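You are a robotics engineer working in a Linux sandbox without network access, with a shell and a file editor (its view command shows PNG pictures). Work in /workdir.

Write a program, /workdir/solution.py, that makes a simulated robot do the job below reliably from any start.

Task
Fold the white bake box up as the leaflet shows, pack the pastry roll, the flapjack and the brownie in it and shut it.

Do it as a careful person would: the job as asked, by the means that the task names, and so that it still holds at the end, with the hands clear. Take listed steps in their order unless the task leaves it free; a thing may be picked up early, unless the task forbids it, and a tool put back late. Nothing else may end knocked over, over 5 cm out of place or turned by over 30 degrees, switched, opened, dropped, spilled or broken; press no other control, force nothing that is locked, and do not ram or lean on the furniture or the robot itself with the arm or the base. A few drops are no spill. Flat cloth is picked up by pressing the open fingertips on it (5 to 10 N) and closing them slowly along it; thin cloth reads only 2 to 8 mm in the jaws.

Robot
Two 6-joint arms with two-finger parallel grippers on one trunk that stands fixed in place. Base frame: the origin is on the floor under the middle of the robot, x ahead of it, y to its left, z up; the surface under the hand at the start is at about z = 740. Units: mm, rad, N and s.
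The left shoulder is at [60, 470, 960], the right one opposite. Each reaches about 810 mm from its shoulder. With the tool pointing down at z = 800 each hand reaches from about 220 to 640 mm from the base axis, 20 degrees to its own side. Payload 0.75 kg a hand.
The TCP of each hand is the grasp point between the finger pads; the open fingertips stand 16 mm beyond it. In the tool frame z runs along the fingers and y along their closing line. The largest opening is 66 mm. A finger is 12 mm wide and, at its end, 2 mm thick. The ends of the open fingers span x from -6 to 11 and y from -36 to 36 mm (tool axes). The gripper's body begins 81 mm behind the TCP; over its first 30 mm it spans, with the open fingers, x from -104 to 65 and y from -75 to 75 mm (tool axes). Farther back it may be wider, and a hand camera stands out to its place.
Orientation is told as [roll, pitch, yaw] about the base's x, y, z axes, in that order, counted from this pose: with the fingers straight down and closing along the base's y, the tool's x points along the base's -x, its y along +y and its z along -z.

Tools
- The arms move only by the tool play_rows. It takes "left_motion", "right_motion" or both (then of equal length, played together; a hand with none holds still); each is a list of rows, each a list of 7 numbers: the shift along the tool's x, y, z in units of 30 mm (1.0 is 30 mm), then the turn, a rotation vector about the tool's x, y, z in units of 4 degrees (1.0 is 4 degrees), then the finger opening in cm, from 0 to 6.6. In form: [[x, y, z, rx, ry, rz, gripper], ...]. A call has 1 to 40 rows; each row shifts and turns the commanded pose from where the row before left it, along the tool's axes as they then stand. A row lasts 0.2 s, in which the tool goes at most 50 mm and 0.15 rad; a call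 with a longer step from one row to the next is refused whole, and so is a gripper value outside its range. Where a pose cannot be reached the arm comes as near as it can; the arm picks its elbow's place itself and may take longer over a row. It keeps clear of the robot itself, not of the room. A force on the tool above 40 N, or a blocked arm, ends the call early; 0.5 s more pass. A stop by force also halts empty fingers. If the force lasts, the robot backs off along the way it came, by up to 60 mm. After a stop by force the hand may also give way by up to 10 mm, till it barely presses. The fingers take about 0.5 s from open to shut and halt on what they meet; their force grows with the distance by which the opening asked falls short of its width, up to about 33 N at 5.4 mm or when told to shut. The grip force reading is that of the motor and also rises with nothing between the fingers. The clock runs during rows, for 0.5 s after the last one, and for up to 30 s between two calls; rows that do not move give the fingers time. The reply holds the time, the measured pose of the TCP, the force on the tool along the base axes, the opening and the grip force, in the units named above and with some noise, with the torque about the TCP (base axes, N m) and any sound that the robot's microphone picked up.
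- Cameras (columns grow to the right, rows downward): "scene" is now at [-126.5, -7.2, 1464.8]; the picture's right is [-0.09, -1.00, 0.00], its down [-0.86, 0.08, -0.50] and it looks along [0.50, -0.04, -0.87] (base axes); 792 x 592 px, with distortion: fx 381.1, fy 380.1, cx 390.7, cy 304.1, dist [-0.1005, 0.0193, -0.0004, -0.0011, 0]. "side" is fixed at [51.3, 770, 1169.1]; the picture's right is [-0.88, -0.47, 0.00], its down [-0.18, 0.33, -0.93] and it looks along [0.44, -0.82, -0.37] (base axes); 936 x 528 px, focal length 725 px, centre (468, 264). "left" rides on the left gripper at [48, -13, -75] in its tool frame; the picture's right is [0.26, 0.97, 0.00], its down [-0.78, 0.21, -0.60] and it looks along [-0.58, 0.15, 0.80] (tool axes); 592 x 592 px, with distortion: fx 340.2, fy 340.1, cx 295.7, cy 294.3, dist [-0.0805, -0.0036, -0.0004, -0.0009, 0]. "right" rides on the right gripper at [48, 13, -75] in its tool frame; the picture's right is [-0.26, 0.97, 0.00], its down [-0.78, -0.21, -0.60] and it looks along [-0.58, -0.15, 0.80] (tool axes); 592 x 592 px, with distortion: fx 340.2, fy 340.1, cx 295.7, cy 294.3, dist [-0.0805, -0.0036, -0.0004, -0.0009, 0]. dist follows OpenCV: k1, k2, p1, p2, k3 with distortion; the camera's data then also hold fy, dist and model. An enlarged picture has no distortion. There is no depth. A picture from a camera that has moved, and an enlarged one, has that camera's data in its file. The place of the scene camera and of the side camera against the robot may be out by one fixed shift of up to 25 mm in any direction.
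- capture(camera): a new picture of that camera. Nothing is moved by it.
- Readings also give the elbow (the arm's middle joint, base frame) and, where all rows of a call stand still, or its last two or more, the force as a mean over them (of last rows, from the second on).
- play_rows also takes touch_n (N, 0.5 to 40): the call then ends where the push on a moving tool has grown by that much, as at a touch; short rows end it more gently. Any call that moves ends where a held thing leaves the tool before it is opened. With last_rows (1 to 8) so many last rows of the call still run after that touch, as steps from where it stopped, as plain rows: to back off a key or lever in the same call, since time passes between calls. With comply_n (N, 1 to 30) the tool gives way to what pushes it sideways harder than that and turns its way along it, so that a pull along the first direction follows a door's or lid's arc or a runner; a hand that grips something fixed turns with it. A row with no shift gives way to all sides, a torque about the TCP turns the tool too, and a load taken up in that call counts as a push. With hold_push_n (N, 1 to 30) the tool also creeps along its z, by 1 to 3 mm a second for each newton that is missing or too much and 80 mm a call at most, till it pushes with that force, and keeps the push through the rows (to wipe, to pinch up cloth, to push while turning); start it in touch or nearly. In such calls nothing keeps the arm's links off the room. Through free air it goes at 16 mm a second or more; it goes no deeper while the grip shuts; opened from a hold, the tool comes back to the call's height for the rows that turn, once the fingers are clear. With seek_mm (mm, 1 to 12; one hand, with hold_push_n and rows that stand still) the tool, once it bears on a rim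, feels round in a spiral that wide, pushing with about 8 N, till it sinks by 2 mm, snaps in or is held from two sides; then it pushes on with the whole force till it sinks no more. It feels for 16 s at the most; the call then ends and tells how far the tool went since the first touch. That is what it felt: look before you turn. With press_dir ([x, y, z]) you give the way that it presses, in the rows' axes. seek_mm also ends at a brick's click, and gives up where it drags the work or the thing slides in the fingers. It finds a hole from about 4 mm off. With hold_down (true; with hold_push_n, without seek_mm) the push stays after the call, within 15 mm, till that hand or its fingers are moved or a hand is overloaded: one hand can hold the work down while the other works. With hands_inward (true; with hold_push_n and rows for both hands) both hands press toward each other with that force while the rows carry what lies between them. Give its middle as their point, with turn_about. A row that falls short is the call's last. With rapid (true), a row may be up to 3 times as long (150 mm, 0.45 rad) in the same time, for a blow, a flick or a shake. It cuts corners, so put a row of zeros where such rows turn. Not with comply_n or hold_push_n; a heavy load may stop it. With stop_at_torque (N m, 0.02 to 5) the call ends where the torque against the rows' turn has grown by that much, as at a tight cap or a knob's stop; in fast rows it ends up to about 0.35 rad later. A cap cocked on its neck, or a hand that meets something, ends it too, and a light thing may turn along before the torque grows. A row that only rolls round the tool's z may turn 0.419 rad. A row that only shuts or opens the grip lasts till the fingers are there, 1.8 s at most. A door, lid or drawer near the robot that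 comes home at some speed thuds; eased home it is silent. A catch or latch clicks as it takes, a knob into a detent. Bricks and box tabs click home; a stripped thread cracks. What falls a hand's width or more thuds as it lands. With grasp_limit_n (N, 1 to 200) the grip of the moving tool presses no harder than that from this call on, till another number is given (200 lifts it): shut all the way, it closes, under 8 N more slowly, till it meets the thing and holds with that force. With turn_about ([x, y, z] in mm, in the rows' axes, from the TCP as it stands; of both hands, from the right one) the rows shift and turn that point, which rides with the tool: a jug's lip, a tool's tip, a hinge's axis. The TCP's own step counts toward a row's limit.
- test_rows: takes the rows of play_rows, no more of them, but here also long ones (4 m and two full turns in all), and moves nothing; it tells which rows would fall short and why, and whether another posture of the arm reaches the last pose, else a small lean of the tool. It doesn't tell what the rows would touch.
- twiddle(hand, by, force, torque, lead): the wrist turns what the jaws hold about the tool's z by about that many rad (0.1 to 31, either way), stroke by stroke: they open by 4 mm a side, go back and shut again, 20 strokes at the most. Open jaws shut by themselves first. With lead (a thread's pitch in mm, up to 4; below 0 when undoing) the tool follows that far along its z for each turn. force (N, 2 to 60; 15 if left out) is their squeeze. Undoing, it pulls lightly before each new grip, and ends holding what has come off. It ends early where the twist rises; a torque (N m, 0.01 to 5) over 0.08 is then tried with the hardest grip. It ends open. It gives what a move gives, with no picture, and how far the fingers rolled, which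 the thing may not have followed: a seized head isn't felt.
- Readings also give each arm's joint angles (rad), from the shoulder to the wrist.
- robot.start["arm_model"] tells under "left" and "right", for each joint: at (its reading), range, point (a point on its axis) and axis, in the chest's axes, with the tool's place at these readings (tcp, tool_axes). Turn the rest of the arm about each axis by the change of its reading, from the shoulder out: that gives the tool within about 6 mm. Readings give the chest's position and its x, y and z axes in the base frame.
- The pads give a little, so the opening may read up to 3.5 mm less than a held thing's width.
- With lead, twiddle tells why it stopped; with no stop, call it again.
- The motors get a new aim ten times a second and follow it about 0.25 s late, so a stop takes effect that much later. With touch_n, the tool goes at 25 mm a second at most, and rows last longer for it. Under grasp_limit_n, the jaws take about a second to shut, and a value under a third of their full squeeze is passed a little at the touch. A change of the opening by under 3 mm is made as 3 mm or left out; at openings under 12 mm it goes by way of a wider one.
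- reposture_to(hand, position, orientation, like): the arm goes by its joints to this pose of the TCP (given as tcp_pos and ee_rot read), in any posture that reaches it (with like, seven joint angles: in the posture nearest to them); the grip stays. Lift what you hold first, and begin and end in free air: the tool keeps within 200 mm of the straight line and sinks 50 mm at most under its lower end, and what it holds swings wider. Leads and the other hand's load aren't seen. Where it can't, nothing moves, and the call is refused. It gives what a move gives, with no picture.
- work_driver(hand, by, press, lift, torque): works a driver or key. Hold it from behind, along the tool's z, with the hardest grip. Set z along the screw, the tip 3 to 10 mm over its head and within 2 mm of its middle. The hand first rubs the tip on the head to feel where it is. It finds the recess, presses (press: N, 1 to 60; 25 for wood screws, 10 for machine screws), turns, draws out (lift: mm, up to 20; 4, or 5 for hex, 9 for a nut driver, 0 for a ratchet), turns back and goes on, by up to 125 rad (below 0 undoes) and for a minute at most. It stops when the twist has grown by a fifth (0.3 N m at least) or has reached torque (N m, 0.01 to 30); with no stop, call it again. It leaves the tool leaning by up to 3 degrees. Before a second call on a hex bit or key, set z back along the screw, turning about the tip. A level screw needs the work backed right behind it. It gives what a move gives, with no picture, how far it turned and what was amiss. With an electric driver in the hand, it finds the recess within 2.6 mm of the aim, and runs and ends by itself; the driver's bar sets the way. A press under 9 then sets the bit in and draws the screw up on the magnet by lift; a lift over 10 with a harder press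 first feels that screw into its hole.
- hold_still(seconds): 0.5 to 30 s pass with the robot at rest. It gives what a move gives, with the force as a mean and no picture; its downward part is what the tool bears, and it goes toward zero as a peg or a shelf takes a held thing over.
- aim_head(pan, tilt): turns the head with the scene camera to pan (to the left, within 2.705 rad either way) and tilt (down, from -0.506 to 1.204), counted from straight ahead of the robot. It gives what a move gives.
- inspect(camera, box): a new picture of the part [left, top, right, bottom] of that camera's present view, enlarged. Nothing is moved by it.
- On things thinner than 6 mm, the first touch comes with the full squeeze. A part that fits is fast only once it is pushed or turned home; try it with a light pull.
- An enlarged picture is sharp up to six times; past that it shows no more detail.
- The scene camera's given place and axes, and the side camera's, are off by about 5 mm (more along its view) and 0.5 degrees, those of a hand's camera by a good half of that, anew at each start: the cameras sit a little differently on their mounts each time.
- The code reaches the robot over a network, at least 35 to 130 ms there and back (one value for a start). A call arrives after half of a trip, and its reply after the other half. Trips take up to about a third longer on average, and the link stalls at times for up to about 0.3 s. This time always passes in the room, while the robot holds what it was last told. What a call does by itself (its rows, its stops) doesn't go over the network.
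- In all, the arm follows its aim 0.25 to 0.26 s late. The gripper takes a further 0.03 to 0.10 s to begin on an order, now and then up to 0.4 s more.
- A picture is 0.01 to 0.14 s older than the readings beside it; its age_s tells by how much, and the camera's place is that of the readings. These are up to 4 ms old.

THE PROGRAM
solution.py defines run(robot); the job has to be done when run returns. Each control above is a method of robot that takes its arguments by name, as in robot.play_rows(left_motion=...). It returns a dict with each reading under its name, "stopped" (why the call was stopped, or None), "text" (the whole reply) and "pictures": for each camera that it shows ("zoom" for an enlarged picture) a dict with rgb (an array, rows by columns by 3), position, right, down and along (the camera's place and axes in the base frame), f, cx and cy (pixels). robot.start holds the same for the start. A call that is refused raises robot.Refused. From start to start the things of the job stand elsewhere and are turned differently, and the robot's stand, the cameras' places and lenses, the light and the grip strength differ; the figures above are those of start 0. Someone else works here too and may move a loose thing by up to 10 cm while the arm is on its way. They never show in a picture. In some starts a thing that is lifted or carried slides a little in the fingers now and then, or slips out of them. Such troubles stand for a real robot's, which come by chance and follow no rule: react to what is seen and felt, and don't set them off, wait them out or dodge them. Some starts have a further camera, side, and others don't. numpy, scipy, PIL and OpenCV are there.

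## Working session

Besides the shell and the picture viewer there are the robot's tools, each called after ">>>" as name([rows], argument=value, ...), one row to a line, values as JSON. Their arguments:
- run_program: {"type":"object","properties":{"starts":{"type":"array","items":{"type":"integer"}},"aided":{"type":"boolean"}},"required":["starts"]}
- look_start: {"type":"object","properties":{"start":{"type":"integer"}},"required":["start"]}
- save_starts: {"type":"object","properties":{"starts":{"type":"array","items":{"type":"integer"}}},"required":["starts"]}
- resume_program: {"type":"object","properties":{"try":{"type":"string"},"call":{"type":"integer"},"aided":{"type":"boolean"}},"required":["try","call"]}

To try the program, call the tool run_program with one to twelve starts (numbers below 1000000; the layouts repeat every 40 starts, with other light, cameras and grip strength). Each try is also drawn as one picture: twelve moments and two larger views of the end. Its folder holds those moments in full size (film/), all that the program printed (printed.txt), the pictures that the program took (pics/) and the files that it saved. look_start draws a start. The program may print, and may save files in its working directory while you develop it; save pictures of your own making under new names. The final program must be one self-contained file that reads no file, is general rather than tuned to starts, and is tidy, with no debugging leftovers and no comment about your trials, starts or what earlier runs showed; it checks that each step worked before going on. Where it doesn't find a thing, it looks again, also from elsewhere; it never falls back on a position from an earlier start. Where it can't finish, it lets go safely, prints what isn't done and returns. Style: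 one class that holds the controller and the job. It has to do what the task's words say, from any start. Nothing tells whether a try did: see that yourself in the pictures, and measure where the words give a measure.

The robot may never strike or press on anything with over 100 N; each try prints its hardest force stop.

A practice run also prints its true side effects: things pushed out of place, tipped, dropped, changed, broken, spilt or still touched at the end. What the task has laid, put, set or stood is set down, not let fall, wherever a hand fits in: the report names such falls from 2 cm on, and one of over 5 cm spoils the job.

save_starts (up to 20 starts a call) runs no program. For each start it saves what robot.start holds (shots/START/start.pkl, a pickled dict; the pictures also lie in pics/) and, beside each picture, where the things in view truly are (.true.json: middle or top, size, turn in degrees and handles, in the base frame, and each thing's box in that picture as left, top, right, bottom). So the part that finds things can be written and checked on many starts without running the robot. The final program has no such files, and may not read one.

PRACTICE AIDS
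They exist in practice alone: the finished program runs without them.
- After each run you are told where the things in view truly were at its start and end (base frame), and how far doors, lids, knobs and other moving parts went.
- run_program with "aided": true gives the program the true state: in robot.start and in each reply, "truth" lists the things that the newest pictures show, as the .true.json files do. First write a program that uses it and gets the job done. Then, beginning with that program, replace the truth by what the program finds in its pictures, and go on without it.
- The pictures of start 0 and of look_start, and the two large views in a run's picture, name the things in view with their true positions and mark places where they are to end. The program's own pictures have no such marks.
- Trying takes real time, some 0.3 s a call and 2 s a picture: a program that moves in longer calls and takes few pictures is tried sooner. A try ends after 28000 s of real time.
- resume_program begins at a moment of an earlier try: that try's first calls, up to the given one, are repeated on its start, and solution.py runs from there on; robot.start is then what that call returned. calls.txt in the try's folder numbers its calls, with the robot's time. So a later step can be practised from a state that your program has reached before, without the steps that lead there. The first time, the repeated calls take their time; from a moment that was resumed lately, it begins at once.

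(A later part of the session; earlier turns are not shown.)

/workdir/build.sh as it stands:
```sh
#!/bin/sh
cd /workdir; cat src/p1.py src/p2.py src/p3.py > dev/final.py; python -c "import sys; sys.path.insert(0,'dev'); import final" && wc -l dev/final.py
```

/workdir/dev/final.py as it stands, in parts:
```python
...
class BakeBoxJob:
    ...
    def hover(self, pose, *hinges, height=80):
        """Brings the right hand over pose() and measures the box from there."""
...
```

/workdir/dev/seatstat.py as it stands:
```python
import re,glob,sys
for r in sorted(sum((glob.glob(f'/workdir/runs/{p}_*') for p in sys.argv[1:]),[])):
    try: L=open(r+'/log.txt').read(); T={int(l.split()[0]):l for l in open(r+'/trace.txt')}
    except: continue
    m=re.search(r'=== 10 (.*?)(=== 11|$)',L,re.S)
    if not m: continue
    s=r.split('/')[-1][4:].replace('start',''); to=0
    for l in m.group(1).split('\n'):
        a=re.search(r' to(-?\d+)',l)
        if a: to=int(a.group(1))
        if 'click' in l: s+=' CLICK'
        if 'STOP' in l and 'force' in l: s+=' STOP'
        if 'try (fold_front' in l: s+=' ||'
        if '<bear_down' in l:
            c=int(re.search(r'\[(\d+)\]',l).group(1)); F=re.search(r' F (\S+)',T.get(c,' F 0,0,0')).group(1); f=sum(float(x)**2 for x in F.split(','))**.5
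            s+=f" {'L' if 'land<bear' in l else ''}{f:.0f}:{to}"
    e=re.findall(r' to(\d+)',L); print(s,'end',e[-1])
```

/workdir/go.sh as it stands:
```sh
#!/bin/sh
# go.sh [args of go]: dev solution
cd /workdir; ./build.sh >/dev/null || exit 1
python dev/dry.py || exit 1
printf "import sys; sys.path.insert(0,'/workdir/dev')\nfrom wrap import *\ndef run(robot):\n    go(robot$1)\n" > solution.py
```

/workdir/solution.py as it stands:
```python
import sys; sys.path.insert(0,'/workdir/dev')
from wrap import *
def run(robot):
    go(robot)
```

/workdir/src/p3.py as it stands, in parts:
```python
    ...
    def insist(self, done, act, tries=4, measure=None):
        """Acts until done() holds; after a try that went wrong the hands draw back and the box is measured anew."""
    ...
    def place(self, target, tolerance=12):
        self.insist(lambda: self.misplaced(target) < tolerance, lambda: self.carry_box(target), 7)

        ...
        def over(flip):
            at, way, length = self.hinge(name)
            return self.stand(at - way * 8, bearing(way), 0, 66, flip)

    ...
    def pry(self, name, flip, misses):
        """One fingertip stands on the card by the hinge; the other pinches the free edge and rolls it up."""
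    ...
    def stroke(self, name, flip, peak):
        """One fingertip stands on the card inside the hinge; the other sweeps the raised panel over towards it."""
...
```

```bash
cd /workdir; ./rs 091; python dev/seatstat.py 091; python dev/topstat.py 091
```

```text
## 091_start112: ended at step 19 call 931 time 2096.7
[519]   STOP stopped in row 1 (right hand): the force on the tool passed its limit at 40 N (the readings are from after the stop); the comma
0:0 1:0 2:1 3:3 4:0 5:0 6:5 7:2 8:2 9:3 10:2 11:4 12:4 13:3 14:1 15:1 16:1 17:1 18:1
## 091_start113: ended at step 19 call 911 time 2108.3
[852]   STOP stopped in row 9 (left hand): the force on the tool passed its limit at 40 N (the readings are from after the stop); the comman
[857] TROUBLE stopped in row 9 (left hand): the force on the tool passed its limit at 40 N (the readings are from after the stop); the comma
0:0 1:0 2:0 3:3 4:0 5:0 6:5 7:2 8:2 9:2 10:2 11:4 12:4 13:3 14:1 15:1 16:1 17:1 18:2
## 091_start114: ended at step 19 call 942 time 2211.5
0:0 1:0 2:1 3:4 4:0 5:0 6:5 7:2 8:2 9:2 10:2 11:5 12:4 13:3 14:1 15:1 16:1 17:1 18:2
## 091_start115: ended at step 19 call 929 time 2184.4
0:0 1:0 2:2 3:3 4:0 5:0 6:5 7:2 8:2 9:3 10:2 11:4 12:4 13:3 14:1 15:1 16:1 17:1 18:1
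## 091_start116: ended at step 19 call 999 time 2308.5
0:0 1:0 2:2 3:3 4:0 5:0 6:5 7:2 8:2 9:2 10:2 11:7 12:4 13:3 14:1 15:1 16:1 17:1 18:2
## 091_start117: ended at step 19 call 945 time 2199.0
[661]   STOP stopped in row 2 (right hand): the force on the tool passed its limit at 40 N (the readings are from after the stop); the comma
[663] TROUBLE stopped in row 2 (right hand): the force on the tool passed its limit at 40 N (the readings are from after the stop); the comm
0:0 1:0 2:1 3:3 4:0 5:0 6:3 7:2 8:2 9:2 10:2 11:6 12:5 13:3 14:1 15:1 16:2 17:1 18:1
## 091_start118: ended at step 19 call 1049 time 2421.5
0:0 1:0 2:2 3:3 4:0 5:0 6:5 7:2 8:2 9:2 10:2 11:10 12:4 13:4 14:1 15:1 16:1 17:1 18:1
## 091_start119: ended at step 19 call 986 time 2319.1
0:0 1:0 2:0 3:3 4:0 5:0 6:5 7:2 8:2 9:2 10:2 11:8 12:4 13:3 14:1 15:1 16:1 17:1 18:2
## 091_start120: ended at step 19 call 920 time 2159.5
0:0 1:0 2:2 3:3 4:0 5:0 6:4 7:2 8:2 9:2 10:2 11:4 12:5 13:3 14:1 15:1 16:1 17:1 18:2
## 091_start121: ended at step 19 call 896 time 2134.2
0:0 1:0 2:1 3:5 4:0 5:0 6:4 7:2 8:2 9:3 10:2 11:4 12:4 13:3 14:1 15:1 16:1 17:1 18:1
## 091_start122: ended at step 19 call 1073 time 2419.5
[488] TROUBLE the finger is caught on top of the wall
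0:0 1:0 2:2 3:3 4:0 5:0 6:4 7:2 8:2 9:4 10:3 11:6 12:5 13:5 14:1 15:1 16:1 17:1 18:2
## 091_start145: ended at step 19 call 1039 time 2424.0
0:0 1:0 2:1 3:3 4:0 5:0 6:5 7:2 8:2 9:3 10:2 11:9 12:5 13:3 14:1 15:1 16:2 17:1 18:1
112 CLICK L28:81 8:81 || L18:83 24:89 STOP 4:91 7:91 end 91
113 L19:76 CLICK 23:80 6:80 || L21:80 25:84 29:90 35:90 7:90 end 90
114 CLICK L22:80 7:80 || L20:80 22:84 27:89 32:89 6:89 end 87
115 L16:75 CLICK 30:80 8:80 || L21:80 26:86 27:90 36:90 8:90 end 91
116 L19:79 CLICK 28:80 17:80 || L19:84 29:90 32:90 8:90 end 89
117 L26:73 23:79 CLICK 29:79 6:79 || L20:79 26:83 27:87 33:90 7:90 end 89
118 L15:74 CLICK 28:80 7:80 || L19:80 21:82 32:89 32:89 7:89 end 89
119 CLICK L20:80 7:80 || L17:80 30:90 35:90 8:90 end 89
120 L22:75 CLICK 26:80 7:80 || L22:82 28:88 36:89 35:89 8:89 end 88
121 CLICK L23:80 9:80 || L15:80 23:85 30:90 32:90 6:90 end 91
122 L21:59 30:61 33:61 CLICK 38:80 7:80 || L21:79 25:83 36:89 7:89 end 84
145 CLICK L19:80 18:80 || L21:82 22:86 29:90 33:90 7:90 end 88
091_start112 | peak 14/14 rest 7/-1 est 4 slid 5 | peak 32/16 rest 11/4 est 13 slid 6 || fr83 22/8 => 110 
091_start113 | peak 28/17 rest 9/6 est 13 slid 6 || fr88 18/10 => 109 
091_start114 | peak 33/14 rest 16/1 est 16 slid 2 || fr87 23/4 => 110 
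091_start115 | peak 15/14 rest 8/-1 est 6 slid 6 | peak 39/14 rest 19/1 est 19 slid 6 || fr83 35/5 => 109 
091_start116 | peak 28/17 rest 8/6 est 12 slid 9 || fr88 16/10 => 110 
091_start117 | peak 30/14 rest 13/0 est 11 slid 6 || fr87 22/4 => 111 
091_start118 | peak 31/13 rest 14/1 est 14 slid 3 || fr89 21/4 => 109 
091_start119 | peak 30/13 rest 11/0 est 10 slid 7 || fr90 20/4 => 109 
091_start120 | peak 26/19 rest 8/8 est 14 slid 6 || fr90 16/11 => 109 
091_start121 | peak 14/14 rest 8/-1 est 6 slid 5 | peak 32/17 rest 12/5 est 15 slid 7 || fr87 22/9 => 108 
091_start122 | peak 0/0 rest 0/0 est 0 slid 4 | peak 0/0 rest 0/0 est 0 slid 10 | peak 12/36 rest 0/19 est 16 slid 10 || fr90 5/24 => 123 POOR
091_start145 | peak 14/14 rest 6/-1 est 6 slid 8 | peak 31/16 rest 10/5 est 13 slid 7 || fr87 20/9 => 110 
```

```bash
cd /workdir; for r in 118 145 119 116; do echo "#### $r"; A=$(grep "=== 11" runs/091_start$r/log.txt | sed 's/\[\([0-9]*\)\].*/\1/'); B=$(grep "=== 12" runs/091_start$r/log.txt | sed 's/\[\([0-9]*\)\].*/\1/'); ./lg 091_start$r $A $B v | grep -v "park\|travel\|descend" | grep "RW\|try" | cut -c1-150 | tail -32; done
```

```text
#### 118
[637] ~stroke: RW126 | r -59,-210,11 lag -3,0,-1 w24 g0
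[638] ~stroke: RW148 | r -55,-210,8 lag -4,-0,-1 w15 g0
[640] ~stroke: RW87 | r -74,-210,24 lag 1,-1,2 w60 g0
[644] look RW r .96/.97/.97: RW87
[644] * try (crease)
[644] * try (place)
[662] look RW r .97/.97/.97:
[666] ~stroke: RW96 | r -69,-210,17 lag -1,-0,-1 w48 g0
[667] ~stroke: RW113 | r -63,-210,14 lag -1,-0,-1 w34 g0
[668] ~stroke: RW124 | r -59,-210,11 lag -2,-0,-1 w24 g0
[669] ~stroke: RW146 | r -55,-210,8 lag -2,-0,-1 w15 g0
[671] ~stroke: RW87 | r -74,-210,24 lag 3,-2,-0 w60 g0
[675] look RW r .96/.97/.97:
[675] * try (crease)
[681] ~stroke: RW96 | r -68,-210,17 lag -3,-1,-1 w48 g0
[682] ~stroke: RW114 | r -63,-210,14 lag -2,-1,-2 w34 g0
[683] ~stroke: RW126 | r -59,-210,11 lag -2,-1,-1 w24 g0
[684] ~stroke: RW147 | r -55,-210,8 lag -3,-1,-1 w15 g0
[686] ~stroke: RW87 | r -74,-210,24 lag 2,-1,1 w60 g0
[690] look RW r .97/.97/.97:
[690] * try (crease)
[690] * try (place)
[708] look RW r .97/.96/.97:
[713] ~stroke: RW98 | r -69,-210,17 lag -3,-0,-1 w48 g0
[714] ~stroke: RW118 | r -63,-210,14 lag -3,-0,-1 w34 g0
[715] ~stroke: RW130 | r -59,-210,11 lag -3,-0,-1 w25 g0
[716] ~stroke: RW152 | r -55,-210,8 lag -4,-0,-1 w14 g0
[718] ~stroke: RW89 | r -74,-210,24 lag 4,-1,1 w60 g0
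[722] look RW r .96/.96/.96: RW89
[722] = end: to89 LS89 LBE90 RS89 RFE90 RBE90 RW89
[722] * try (crease)
[722] * try (place)
#### 145
[618] ~stroke: RW120 | r -59,-210,11 lag -4,1,-1 w24 g0
[619] ~stroke: RW140 | r -55,-210,8 lag -4,1,-1 w14 g0
[621] ~stroke: RW86 | r -74,-210,24 lag 3,1,1 w60 g0
[625] look RW r .96/.96/.96:
[625] * try (crease)
[625] * try (place)
[643] look RW r .97/.97/.98:
[647] ~stroke: RW97 | r -69,-210,17 lag -3,1,-1 w48 g0
[648] ~stroke: RW114 | r -63,-210,14 lag -3,1,-1 w34 g0
[649] ~stroke: RW125 | r -59,-210,11 lag -3,1,-1 w24 g0
[650] ~stroke: RW146 | r -55,-210,8 lag -3,1,-1 w14 g0
[652] ~stroke: RW87 | r -74,-210,24 lag 2,2,1 w61 g0
[656] look RW r .97/.97/.97:
[656] * try (crease)
[660] ~stroke: RW98 | r -69,-210,17 lag -4,0,-2 w47 g0
[661] ~stroke: RW115 | r -63,-210,14 lag -3,1,-1 w33 g0
[662] ~stroke: RW124 | r -59,-210,11 lag -3,1,-1 w24 g0
[663] ~stroke: RW142 | r -55,-210,8 lag -4,1,-1 w14 g0
[665] ~stroke: RW87 | r -74,-210,24 lag 3,1,0 w61 g0
[669] look RW r .96/.96/.96:
[669] * try (crease)
[669] * try (place)
[687] look RW r .97/.97/.97:
[691] ~stroke: RW99 | r -69,-210,17 lag -3,0,-1 w47 g0
[692] ~stroke: RW116 | r -63,-210,14 lag -4,0,-1 w33 g0
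[693] ~stroke: RW131 | r -59,-210,11 lag -5,1,-2 w24 g0
[694] ~stroke: RW152 | r -55,-210,8 lag -4,1,-1 w14 g0
[696] ~stroke: RW89 | r -74,-210,24 lag 3,1,1 w61 g0
[700] look RW r .97/.97/.97: RW89
[700] = end: to90 LS89 LBE90 RS89 RFE90 RBE89 RW89
[700] * try (crease)
[700] * try (place)
#### 119
[565] ~stroke: RW123 | r -59,-210,11 lag -2,1,-1 w24 g0
[566] ~stroke: RW143 | r -55,-210,8 lag -3,1,-0 w15 g0
[568] ~stroke: RW86 | r -74,-210,24 lag 2,1,1 w60 g0
[572] look RW r .94/.94/.93:
[572] * try (crease)
[572] * try (place)
[590] look RW r .97/.97/.96:
[595] ~stroke: RW97 | r -69,-210,17 lag -3,-1,-1 w48 g0
[596] ~stroke: RW115 | r -63,-210,14 lag -3,-1,-1 w34 g0
[597] ~stroke: RW127 | r -59,-210,11 lag -2,-0,-1 w25 g0
[598] ~stroke: RW149 | r -55,-210,8 lag -3,-1,-1 w14 g0
[600] ~stroke: RW88 | r -74,-210,24 lag 0,-1,-1 w61 g0
[604] look RW r .98/.98/.97: RW88
[604] * try (crease)
[610] ~stroke: RW99 | r -68,-210,17 lag -3,-2,-1 w46 g0
[611] ~stroke: RW116 | r -62,-210,14 lag -3,-1,-1 w33 g0
[612] ~stroke: RW130 | r -59,-210,11 lag -4,-1,-1 w23 g0
[613] ~stroke: RW148 | r -55,-210,8 lag -3,-1,-0 w15 g0
[615] ~stroke: RW88 | r -74,-210,24 lag 1,-1,0 w60 g0
[619] look RW r .98/.98/.98:
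[619] * try (crease)
[619] * try (place)
[637] look RW r .97/.96/.96:
[641] ~stroke: RW100 | r -68,-210,17 lag -3,-1,-1 w46 g0
[642] ~stroke: RW116 | r -62,-210,14 lag -4,-0,-1 w32 g0
[643] ~stroke: RW130 | r -59,-210,11 lag -4,-0,-1 w24 g0
[644] ~stroke: RW155 | r -55,-210,8 lag -5,0,-1 w13 g0
[646] ~stroke: RW89 | r -74,-210,24 lag 2,-0,0 w60 g0
[650] look RW r .98/.97/.97:
[650] = end: to91 LBE89 RS89 RFE90 RBE90 RW89
[650] * try (crease)
[650] * try (place)
#### 116
[572] ~bend: RW88 | r -87,-210,16 lag 8,2,3 w2 g20
[573] ~bend: RW109 | r -82,-210,15 lag 10,2,4 w2 g20
[574] ~bend: RW142 | r -76,-210,11 lag 7,0,3 w2 g21
[576] ~bend: RW91 | r -87,-210,16 lag 2,-0,4 w2 g21
[577] ~squeeze<bend: RW84 | r -87,-210,16 lag 2,0,3 w25 g0
[581] look RW r .92/.92/.92: RW84
[581] * try (crease)
[585] ~stroke: RW95 | r -69,-210,17 lag 5,-0,-0 w49 g0
[586] ~stroke: RW108 | r -63,-210,14 lag 4,0,0 w36 g0
[587] ~stroke: RW121 | r -59,-210,11 lag 3,-0,-0 w25 g0
[588] ~stroke: RW144 | r -55,-210,8 lag 4,1,1 w15 g0
[590] ~stroke: RW86 | r -74,-210,24 lag 1,-1,-1 w61 g0
[594] look RW r .97/.91/.91: RW86
[594] * try (crease)
[594] * try (place)
[612] look RW r .90/.90/.90:
[616] ~stroke: RW97 | r -69,-210,17 lag 5,1,-0 w48 g0
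[617] ~stroke: RW112 | r -63,-210,14 lag 4,1,0 w35 g0
[618] ~stroke: RW122 | r -59,-210,11 lag 3,1,0 w24 g0
[619] ~stroke: RW146 | r -55,-210,8 lag 3,1,0 w14 g0
[621] ~stroke: RW87 | r -74,-210,24 lag 1,1,-1 w60 g0
[625] look RW r .97/.97/.97:
[625] * try (crease)
[631] ~stroke: RW99 | r -68,-210,17 lag 3,0,0 w47 g0
[632] ~stroke: RW116 | r -62,-210,14 lag 3,1,-0 w33 g0
[633] ~stroke: RW130 | r -59,-210,11 lag 2,0,0 w24 g0
[634] ~stroke: RW153 | r -55,-210,8 lag 3,1,0 w14 g0
[636] ~stroke: RW92 | r -74,-210,24 lag 1,1,1 w60 g0
[640] look RW r .97/.97/.97: RW92
[640] = end: to91 LBE89 RS89 RFE90 RBE90 RW92
[640] * try (crease)
[640] * try (place)
```

```bash
cd /workdir; ./lg 091_start113 826 870 v | grep -v "park" | cut -c1-170; echo; ./lg 091_start117 640 690 v | grep -v "park" | cut -c1-170; echo; for r in runs/091_* runs/090_*; do echo "$(basename $r) $(sed -n '/=== 18/,$p' $r/log.txt | grep -m4 'tuck_flap' | sed 's/ box [-0-9,]* err [-0-9,.]*//; s/  */ /g; s/~[a-z_<]*://; s/ w[0-9]* g[0-9]*//' | tr '\n' ' ')"; done
```

```text
[827] ~swing<travel: | l -0,102,90 lag 1,2,-1 w40 g0
[828] ~sweep_lid<shut_lid: | l 0,77,40 lag 1,2,-2 w40 g0
[833] ~swing<sweep_lid: | r 0,-290,120 lag 1,-0,3 w0 g18
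[834] ~sweep_lid<shut_lid: | r -0,-230,80 lag 1,-0,3 w0 g18
[836] ~press<sweep_lid: | r 0,-219,96 lag 1,-1,-0 w0 g18
[837] ~press<sweep_lid: li5 | r 0,-133,156 lag 1,-1,0 w0 g18
[838] ~press<sweep_lid: li7 | r -0,-77,162 lag -0,-1,0 w0 g18
[839] ~press<sweep_lid: li11 | r 0,-54,157 lag 0,-2,2 w0 g19
[840] ~press<sweep_lid: li24 | r -0,-33,146 lag 0,-2,1 w0 g18
[841] ~press<sweep_lid: ba90 li35 | r -0,-20,132 lag 1,1,4 w0 g19
[842] ~press<sweep_lid: li47 | r 0,-9,115 lag 1,1,2 w0 g19
[843] ~press<sweep_lid: | r 0,-41,85 lag 0,2,2 w0 g19
[844] ~press<sweep_lid: in90 | r 0,-71,66 lag 0,2,3 w66 g1
[845] ~press<sweep_lid: | r -0,-66,61 lag 0,0,2 w66 g0
[846] ~press<tuck_flap: | r 0,-56,62 lag 0,-3,-0 w62 g0
[847] ~press<tuck_flap: li56 | r -0,-53,60 lag 0,-3,-1 w62 g0
[848] ~tuck_flap<shut_lid: | l 0,60,136 lag -2,1,1 w34 g0
[852] STOP stopped in row 9 (left hand): the force on the tool passed its limit at 40 N (the readings are from after the stop); the commanded pose is now the measured one
[854] ~tuck_flap<shut_lid: ba84 li66 | l 2,48,116 lag -0,0,-1 w30 g0
[855] ~leave_lid<shut_lid: ba86 li64 | l 2,70,172 lag 0,-2,4 w33 g0
[856] ~leave_lid<shut_lid: ba87 li49 | r 1,-71,67 lag 0,1,-1 w62 g0
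[857] ~leave_lid<shut_lid: li35 | r -0,-270,110 lag 2,0,0 w62 g0
[857] TROUBLE stopped in row 9 (left hand): the force on the tool passed its limit at 40 N (the readings are from after the stop); the commanded pose is now the measured 
[859] ~squeeze<withdraw: | l 2,70,174 lag -0,-0,-0 w43 g0
[861] ~squeeze<withdraw: | r 1,-270,108 lag 0,0,0 w66 g0

[640] ~squeeze<pry: | r 102,-210,16 lag -2,-1,1 w60 g0
[641] ~pry: LW44 | r 105,-210,3 lag -2,-0,0 w60 g0
[642] ~rise<travel: | r 105,-210,80 lag -1,-1,-2 w60 g0
[643] ~swing<travel: | r 112,-210,80 lag -1,-0,-0 w66 g0
[645] look LW r .94/.94/.94: LW44
[645] * try (crease)
[646] ~descend<bend: | r 104,-210,11 lag 1,0,1 w47 g0
[647] ~bend: LW74 | r 90,-210,16 lag 0,1,-1 w2 g23
[649] ~bend: LW88 | r 87,-210,16 lag -0,1,-0 w2 g23
[650] ~bend: LW110 | r 82,-210,15 lag 1,-1,-0 w2 g23
[651] ~bend: LW142 | r 76,-210,11 lag -1,-2,-1 w2 g23
[653] ~bend: LW90 | r 87,-210,16 lag -1,-1,-0 w2 g23
[654] ~squeeze<bend: LW84 | r 87,-210,16 lag -1,-1,-0 w25 g0
[655] ~rise<travel: | r 87,-210,80 lag -0,-1,-1 w25 g0
[656] ~swing<travel: | r 112,-210,80 lag -1,0,-0 w66 g0
[658] look LW r .94/.94/.94: LW84
[658] * try (crease)
[659] ~descend<land: | r 76,-210,26 lag -1,-0,-0 w66 g0
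[660] ~land<stroke: | r 76,-210,18 lag -1,1,-0 w64 g0
[661] STOP stopped in row 2 (right hand): the force on the tool passed its limit at 40 N (the readings are from after the stop); the commanded pose is now the measured on
[663] ~stroke: | r 75,-210,17 lag 0,0,0 w60 g0
[663] TROUBLE stopped in row 2 (right hand): the force on the tool passed its limit at 40 N (the readings are from after the stop); the commanded pose is now the measured
[665] ~squeeze<withdraw: | l -141,621,209 lag 0,-1,0 w66 g0
[667] ~squeeze<withdraw: | r 75,-210,17 lag 2,-0,1 w65 g0
[672] look LW .94/.94/.94:
[672] * try (crease)
[674] ~swing<travel: | r 112,-210,80 lag -2,-1,-2 w66 g0
[676] look LW r .94/.94/.94:
[677] ~descend<land: | r 76,-210,26 lag -1,1,-0 w66 g0
[680] ~land<stroke: | r 76,-210,18 lag -1,-1,-1 w65 g0
[681] ~stroke: LW104 | r 69,-210,17 lag -1,-1,-2 w48 g0
[682] ~stroke: LW122 | r 63,-210,14 lag -0,-1,-2 w36 g0
[683] ~stroke: LW142 | r 59,-210,11 lag 0,-2,-1 w25 g0
[684] ~stroke: LW163 | r 54,-210,7 lag -0,-3,-1 w12 g0
[686] ~stroke: LW98 | r 73,-210,24 lag -2,-2,-2 w59 g0
[687] ~rise<travel: | r 73,-210,80 lag -1,-2,-3 w59 g0
[689] ~swing<travel: | r 112,-210,80 lag -0,-0,0 w66 g0

091_start112 [908]  li42 | r 0,-56,62 lag 2,-5,-2 [909]  li50 | r -0,-53,60 lag 2,-5,0 [910]  | l -0,58,140 lag 2,-0,3 [914]  ba86 li57 fl108 | l -0,31,112 lag -0,0,4 
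091_start113 [846]  | r 0,-56,62 lag 0,-3,-0 [847]  li56 | r -0,-53,60 lag 0,-3,-1 [848]  | l 0,60,136 lag -2,1,1 [854]  ba84 li66 | l 2,48,116 lag -0,0,-1 
091_start114 [899]  li49 | r -0,-56,62 lag 2,-3,0 [900]  li56 | r 0,-53,60 lag 2,-4,0 [901]  | l -0,58,140 lag -3,0,3 [905]  fl106 | l -0,31,113 lag 1,0,-0 
091_start115 [906]  | r -0,-56,62 lag 3,-2,-1 [907]  li56 | r 0,-53,60 lag 2,-4,-1 [908]  | l -0,60,137 lag -0,0,-0 [912]  ba86 li62 fl96 | l -0,33,110 lag 0,1,-1 
091_start116 [957]  to89 in90 li46 | r -0,-56,62 lag 2,-2,-1 [958]  li56 | r -0,-53,60 lag 1,-2,-2 [959]  | l -0,62,134 lag -2,-1,0 [963]  ba89 fl109 | l -0,34,108 lag 0,1,4 
091_start117 [923]  | r 0,-56,62 lag 1,-3,-0 [924]  li59 | r -0,-53,60 lag 1,-3,-2 [925]  | l -0,63,133 lag 0,-0,1 [928]  ba88 li61 fl98 | l 0,34,107 lag -0,1,-0 
091_start118 [1026]  in91 | r 0,-56,62 lag 0,-4,-1 [1027]  li59 | r -0,-53,60 lag 0,-4,-2 [1028]  | l -0,62,133 lag 0,2,0 [1032]  ba89 fl99 | l -0,34,107 lag 2,2,-1 
091_start119 [945]  li49 | r -0,-56,62 lag 1,-4,-1 [946]  li56 | r 0,-53,60 lag 1,-4,-0 [947]  | l -0,59,139 lag 0,-0,2 [951]  ba88 fl103 | l 0,32,111 lag 1,0,2 
091_start120 [881]  | r -0,-56,62 lag 2,-4,0 [882]  li56 | r -0,-53,60 lag 3,-5,0 [883]  to88 | l -0,58,140 lag 2,1,3 [886]  fl101 | l 0,31,113 lag -1,2,-0 
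091_start121 [873]  | r 0,-56,62 lag 1,-3,-0 [874]  li57 | r 0,-53,60 lag 1,-3,-1 [875]  | l -0,61,135 lag -0,1,-1 [879]  ba89 fl101 | l 0,33,109 lag 2,1,1 
091_start122 [1032]  | r 0,-56,62 lag 2,-3,0 [1033]  li59 | r 0,-53,60 lag -1,-4,-3 [1034]  | l -0,64,134 lag -2,3,1 [1036]  ba88 li62 fl102 | l 0,35,105 lag 0,1,-2 
091_start145 [1018]  li48 | r -0,-56,62 lag 2,-3,1 [1019]  li58 | r -0,-53,60 lag 2,-4,-2 [1020]  | l -0,61,135 lag -1,1,1 [1022]  fl99 | l 0,34,108 lag 1,2,-1 
090_start103 [864]  li47 | r 0,-56,62 lag 1,-3,0 [865]  li55 | r 0,-53,60 lag 2,-4,0 [866]  | l 0,58,140 lag 1,-2,3 [869]  fl104 | l -0,31,113 lag 1,-0,3 
090_start105 
090_start108 [904]  li46 | r -0,-56,62 lag -1,-3,-1 [905]  li54 | r -0,-53,60 lag 0,-2,-1 [906]  | l 0,60,138 lag -0,-0,2 [910]  ba85 li62 fl93 | l -0,33,110 lag 2,1,3 
090_start109 [849]  li49 | r -0,-56,62 lag 1,-1,-1 [850]  li57 | r -0,-53,60 lag 0,-3,-1 [851]  | l 0,61,134 lag -2,-1,2 [855]  fl109 | l 0,33,109 lag -0,2,-0 
090_start80 [862]  li51 | r 0,-56,62 lag 1,-3,-1 [863]  li59 | r -0,-53,60 lag 2,-2,-2 [864]  li58 | l 0,62,134 lag -0,1,-1 [868]  fl104 | l -0,34,108 lag 0,2,-0 
090_start81 [889]  li46 | r 0,-56,62 lag 2,-2,2 [890]  li56 | r -0,-53,60 lag 0,-2,0 [891]  | l -0,58,140 lag 3,2,-1 [895]  ba89 fl102 | l -0,31,113 lag 0,1,-0 
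090_start82 [1112]  li51 | r 0,-56,62 lag 0,-4,-3 [1113]  li61 | r 0,-53,60 lag 0,-4,-4 [1114]  | l 0,66,132 lag 1,-1,4 [1117]  ba86 li65 fl93 | l -0,37,102 lag 0,1,1 
090_start83 [962]  li45 | r -0,-56,62 lag 2,-3,0 [963]  li53 | r 0,-53,60 lag 1,-4,-0 [964]  | l -0,59,139 lag -2,2,-0 [970]  ba84 li67 | l 3,40,115 lag -0,0,-0 
090_start84 [913]  li48 | r 0,-56,62 lag 2,-3,1 [914]  li55 | r -0,-53,60 lag 2,-3,1 [915]  li54 | l -0,57,141 lag 3,1,2 [919]  ba89 li56 fl104 | l 0,31,114 lag 1,-0,1 
090_start85 [925]  | r -0,-56,62 lag 0,-3,-0 [926]  li56 | r 0,-53,60 lag 0,-4,-2 [927]  | l 0,61,135 lag 1,1,2 [929]  ba84 li65 fl92 | l -0,34,108 lag 1,1,-1 
090_start86 [970]  li45 | r -0,-56,62 lag 1,-4,-0 [971]  li54 | r 0,-53,60 lag 1,-4,-1 [972]  | l 0,60,137 lag 1,2,3 [976]  ba88 fl110 | l -0,32,111 lag -2,1,3 
090_start87 [947]  | r 0,-56,62 lag 2,-3,1 [948]  li58 | r -0,-53,60 lag 2,-3,0 [949]  | l 0,58,140 lag -1,1,-1 [952]  li56 fl106 | l 0,31,112 lag 1,2,-1 
```

```bash
cd /workdir; python - <<'EOF'
import sys; sys.path.insert(0,'dev'); from sub import sub
sub('p3','''        """Folds a panel up, with the box at a station, till it stays at no less than the least angle."""
''','''        """Folds a panel up, with the box at a station, till it stays at the least angle (late on, nearly at it)."""
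''')
sub('p3','''                self.place(station, 32 if rounds else 12)
            rounds.append(name)
''','''                self.place(station, 32 if count['rounds'] else 12)
            count['rounds'] += 1
''')
sub('p3','''            if self.angle[name] < (36 if len(rounds) < 4 else 47):
                self.pry(name, flip, len(misses))
''','''            if self.angle[name] < (36 if count['rounds'] < 4 else 47):
                self.pry(name, flip, count['misses'])
''')
sub('p3','''                self.stroke(name, flip, rest / KEPT_SHARE)
            self.hover(lambda: over(flip), name)
            if self.angle[name] < 6:
                misses.append(name)

        rounds, misses = [], []
        self.insist(lambda: self.angle[name] >= least, act, 12)
''','''                self.stroke(name, flip, rest / KEPT_SHARE + 4 * count['strokes'])
                count['strokes'] += 1
            self.hover(lambda: over(flip), name)
            count['misses'] += self.angle[name] < 6

        count = dict(rounds=0, misses=0, strokes=0)
        self.insist(lambda: self.angle[name] >= least - max(count['strokes'] - 3, 0), act, 14)
''')
EOF
./go.sh ""; for r in runs/091_*; do echo "$(basename $r) $(sed -n '/=== 11/,/=== 12/p' $r/log.txt | grep 'look RW' | sed 's/.*RW\([0-9]*\(([0-9]*)\)\?\).*/\1/;s/\[.*//' | tr '\n' ' ') | $(sed -n '/=== 12/,/=== 13/p' $r/log.txt | grep 'look LW' | sed 's/.*LW\([0-9]*\(([0-9]*)\)\?\).*/\1/;s/\[.*//' | tr '\n' ' ')"; done; sed -n '/def pry/,/def bend/p' src/p3.py | head -5; ./lg 091_start122 395 470 v | grep -v "park" | cut -c1-150
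```

```text
dry (388, -37, 4) 639 calls
dry (444, -196, -156) 668 calls
091_start112  13 42 85 94  | 0(5) 14(21) 42 86 97 
091_start113  10 39 83 91  |  16 43 85 96 
091_start114  11 39 53 85 90  |  17 42 87 97 
091_start115  12 42 85 93  |  16 39 87 95 
091_start116  3 23 55 84 86   92  |  14 41 87 96 
091_start117   3 28 49 84 91  |  17 44 84   98 
091_start118  10 38 52 85    87     89  |  17 42 86 95 
091_start119  11 42 85    88     |  17 39 87 95 
091_start120  10 37 85 91  |  12 35 51 84 96 
091_start121  8(6) 39 85 92  |  17 43 86 96 
091_start122  3 23 57 84   90  |  16 37 51 86 93 
091_start145  10 38 85         89  |  4 30 50 86 94 
    def pry(self, name, flip, misses):
        """One fingertip stands on the card by the hinge; the other pinches the free edge and rolls it up."""
        at, way, length = self.hinge(name)
        angle = self.angle[name]
        width = min(66, length * cos(angle) + 19)
[395] ~pry: to4 in6 | r 0,146,6 lag -2,-4,-2 w52 g8
[396] ~pry: to12 in14 | r 0,143,12 lag -2,-2,-0 w52 g6
[397] ~pry: in32 | r 0,139,18 lag -2,-3,-0 w51 g9
[398] ~pry: to10 in36 | r -0,138,19 lag -2,-2,-0 w50 g8
[400] ~pry: to0 in24 | r 0,143,12 lag -3,-2,-1 w50 g6
[401] ~pry: in19 | r -0,151,14 lag -3,-2,-1 w65 g0
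[402] ~squeeze<pry: | r 0,151,14 lag -3,-2,-1 w66 g0
[403] ~pry: | r 0,153,3 lag -2,-0,-0 w65 g0
[404] ~rise<travel: | r 0,153,80 lag -1,0,2 w65 g0
[405] ~swing<travel: | r 0,150,80 lag 1,-0,3 w65 g0
[407] look to r .97/.97/.97: to0(16) in19(0)
[407] * try (place)
[408] ~rise<travel: | r 1,161,85 lag 0,-2,2 w65 g0
[409] ~swing<travel: | r -95,0,85 lag 2,-1,3 w22 g0
[411] look r .95/.96: to0(16) in19(0)
[412] ~descend<carry_box: | r -95,-0,31 lag 1,-2,-1 w22 g0
[413] ~squeeze<carry_box: RS90 | r -95,-0,31 lag 1,-3,-2 w2 g17
[414] ~carry_box: | r -94,27,31 lag -2,-2,-1 w2 g17
[415] ~squeeze<carry_box: RS82 | r -95,-0,31 lag -4,-1,-1 w22 g0
[420] look .99/.99: to(16) in(0)
[422] ~swing<travel: | r 0,-15,80 lag -0,2,-1 w0 g26
[424] look r .98/.98: to0(17) in19(0)
[425] ~descend<land: | r 0,-15,11 lag 1,3,-0 w0 g26
[429] ~land<lift_front: | r 0,-15,3 lag -2,0,-1 w0 g26
[432] ~swing<travel: | l -18,163,90 lag 3,1,1 w61 g0
[433] ~lift_front: | l -18,163,30 lag -0,2,-1 w61 g0
[437] ~lift_front: fr90 to5 in24 LS82 LFE90 RS81 RFE90 | l -18,51,88 lag 5,1,2 w46 g0
[439] ~lift_front: fr51 to1 in19 LFE83 RFE83 | l -17,131,106 lag -1,-0,-0 w46 g0
[440] ~rise<lift_front: | l -17,131,140 lag 1,1,-2 w46 g0
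[449] look fr .98/.98/.98: fr(48) to(23) in(0) LS82 RS81
[449] = end: LS82 LBE90 RS81 RBE90
[449] === 10 lock the front wall t=1030
[449] * try (lock_front)
[449] * try (place)
[451] ~swing<travel: | r -96,0,117 lag -0,0,-1 w21 g0
[453] look r .90/.90: fr51 to1(19) in19(0)
[454] ~descend<carry_box: | r -96,0,31 lag -1,1,-0 w21 g0
[455] ~squeeze<carry_box: RS89 RFE86 | r -96,0,31 lag -0,-0,-1 w2 g18
[456] ~carry_box: | r -113,112,31 lag -1,0,-1 w2 g17
[457] ~squeeze<carry_box: RS82 RFE83 | r -96,-0,31 lag -1,1,-1 w22 g0
[462] look .99/.99: fr(49) to(19) in(0) RS(83)
[464] ~swing<travel: | r -0,-100,125 lag 0,1,0 w56 g0
[466] look r .99/.99:
[467] ~descend<land: | r 0,-100,11 lag -2,1,-1 w56 g0
```

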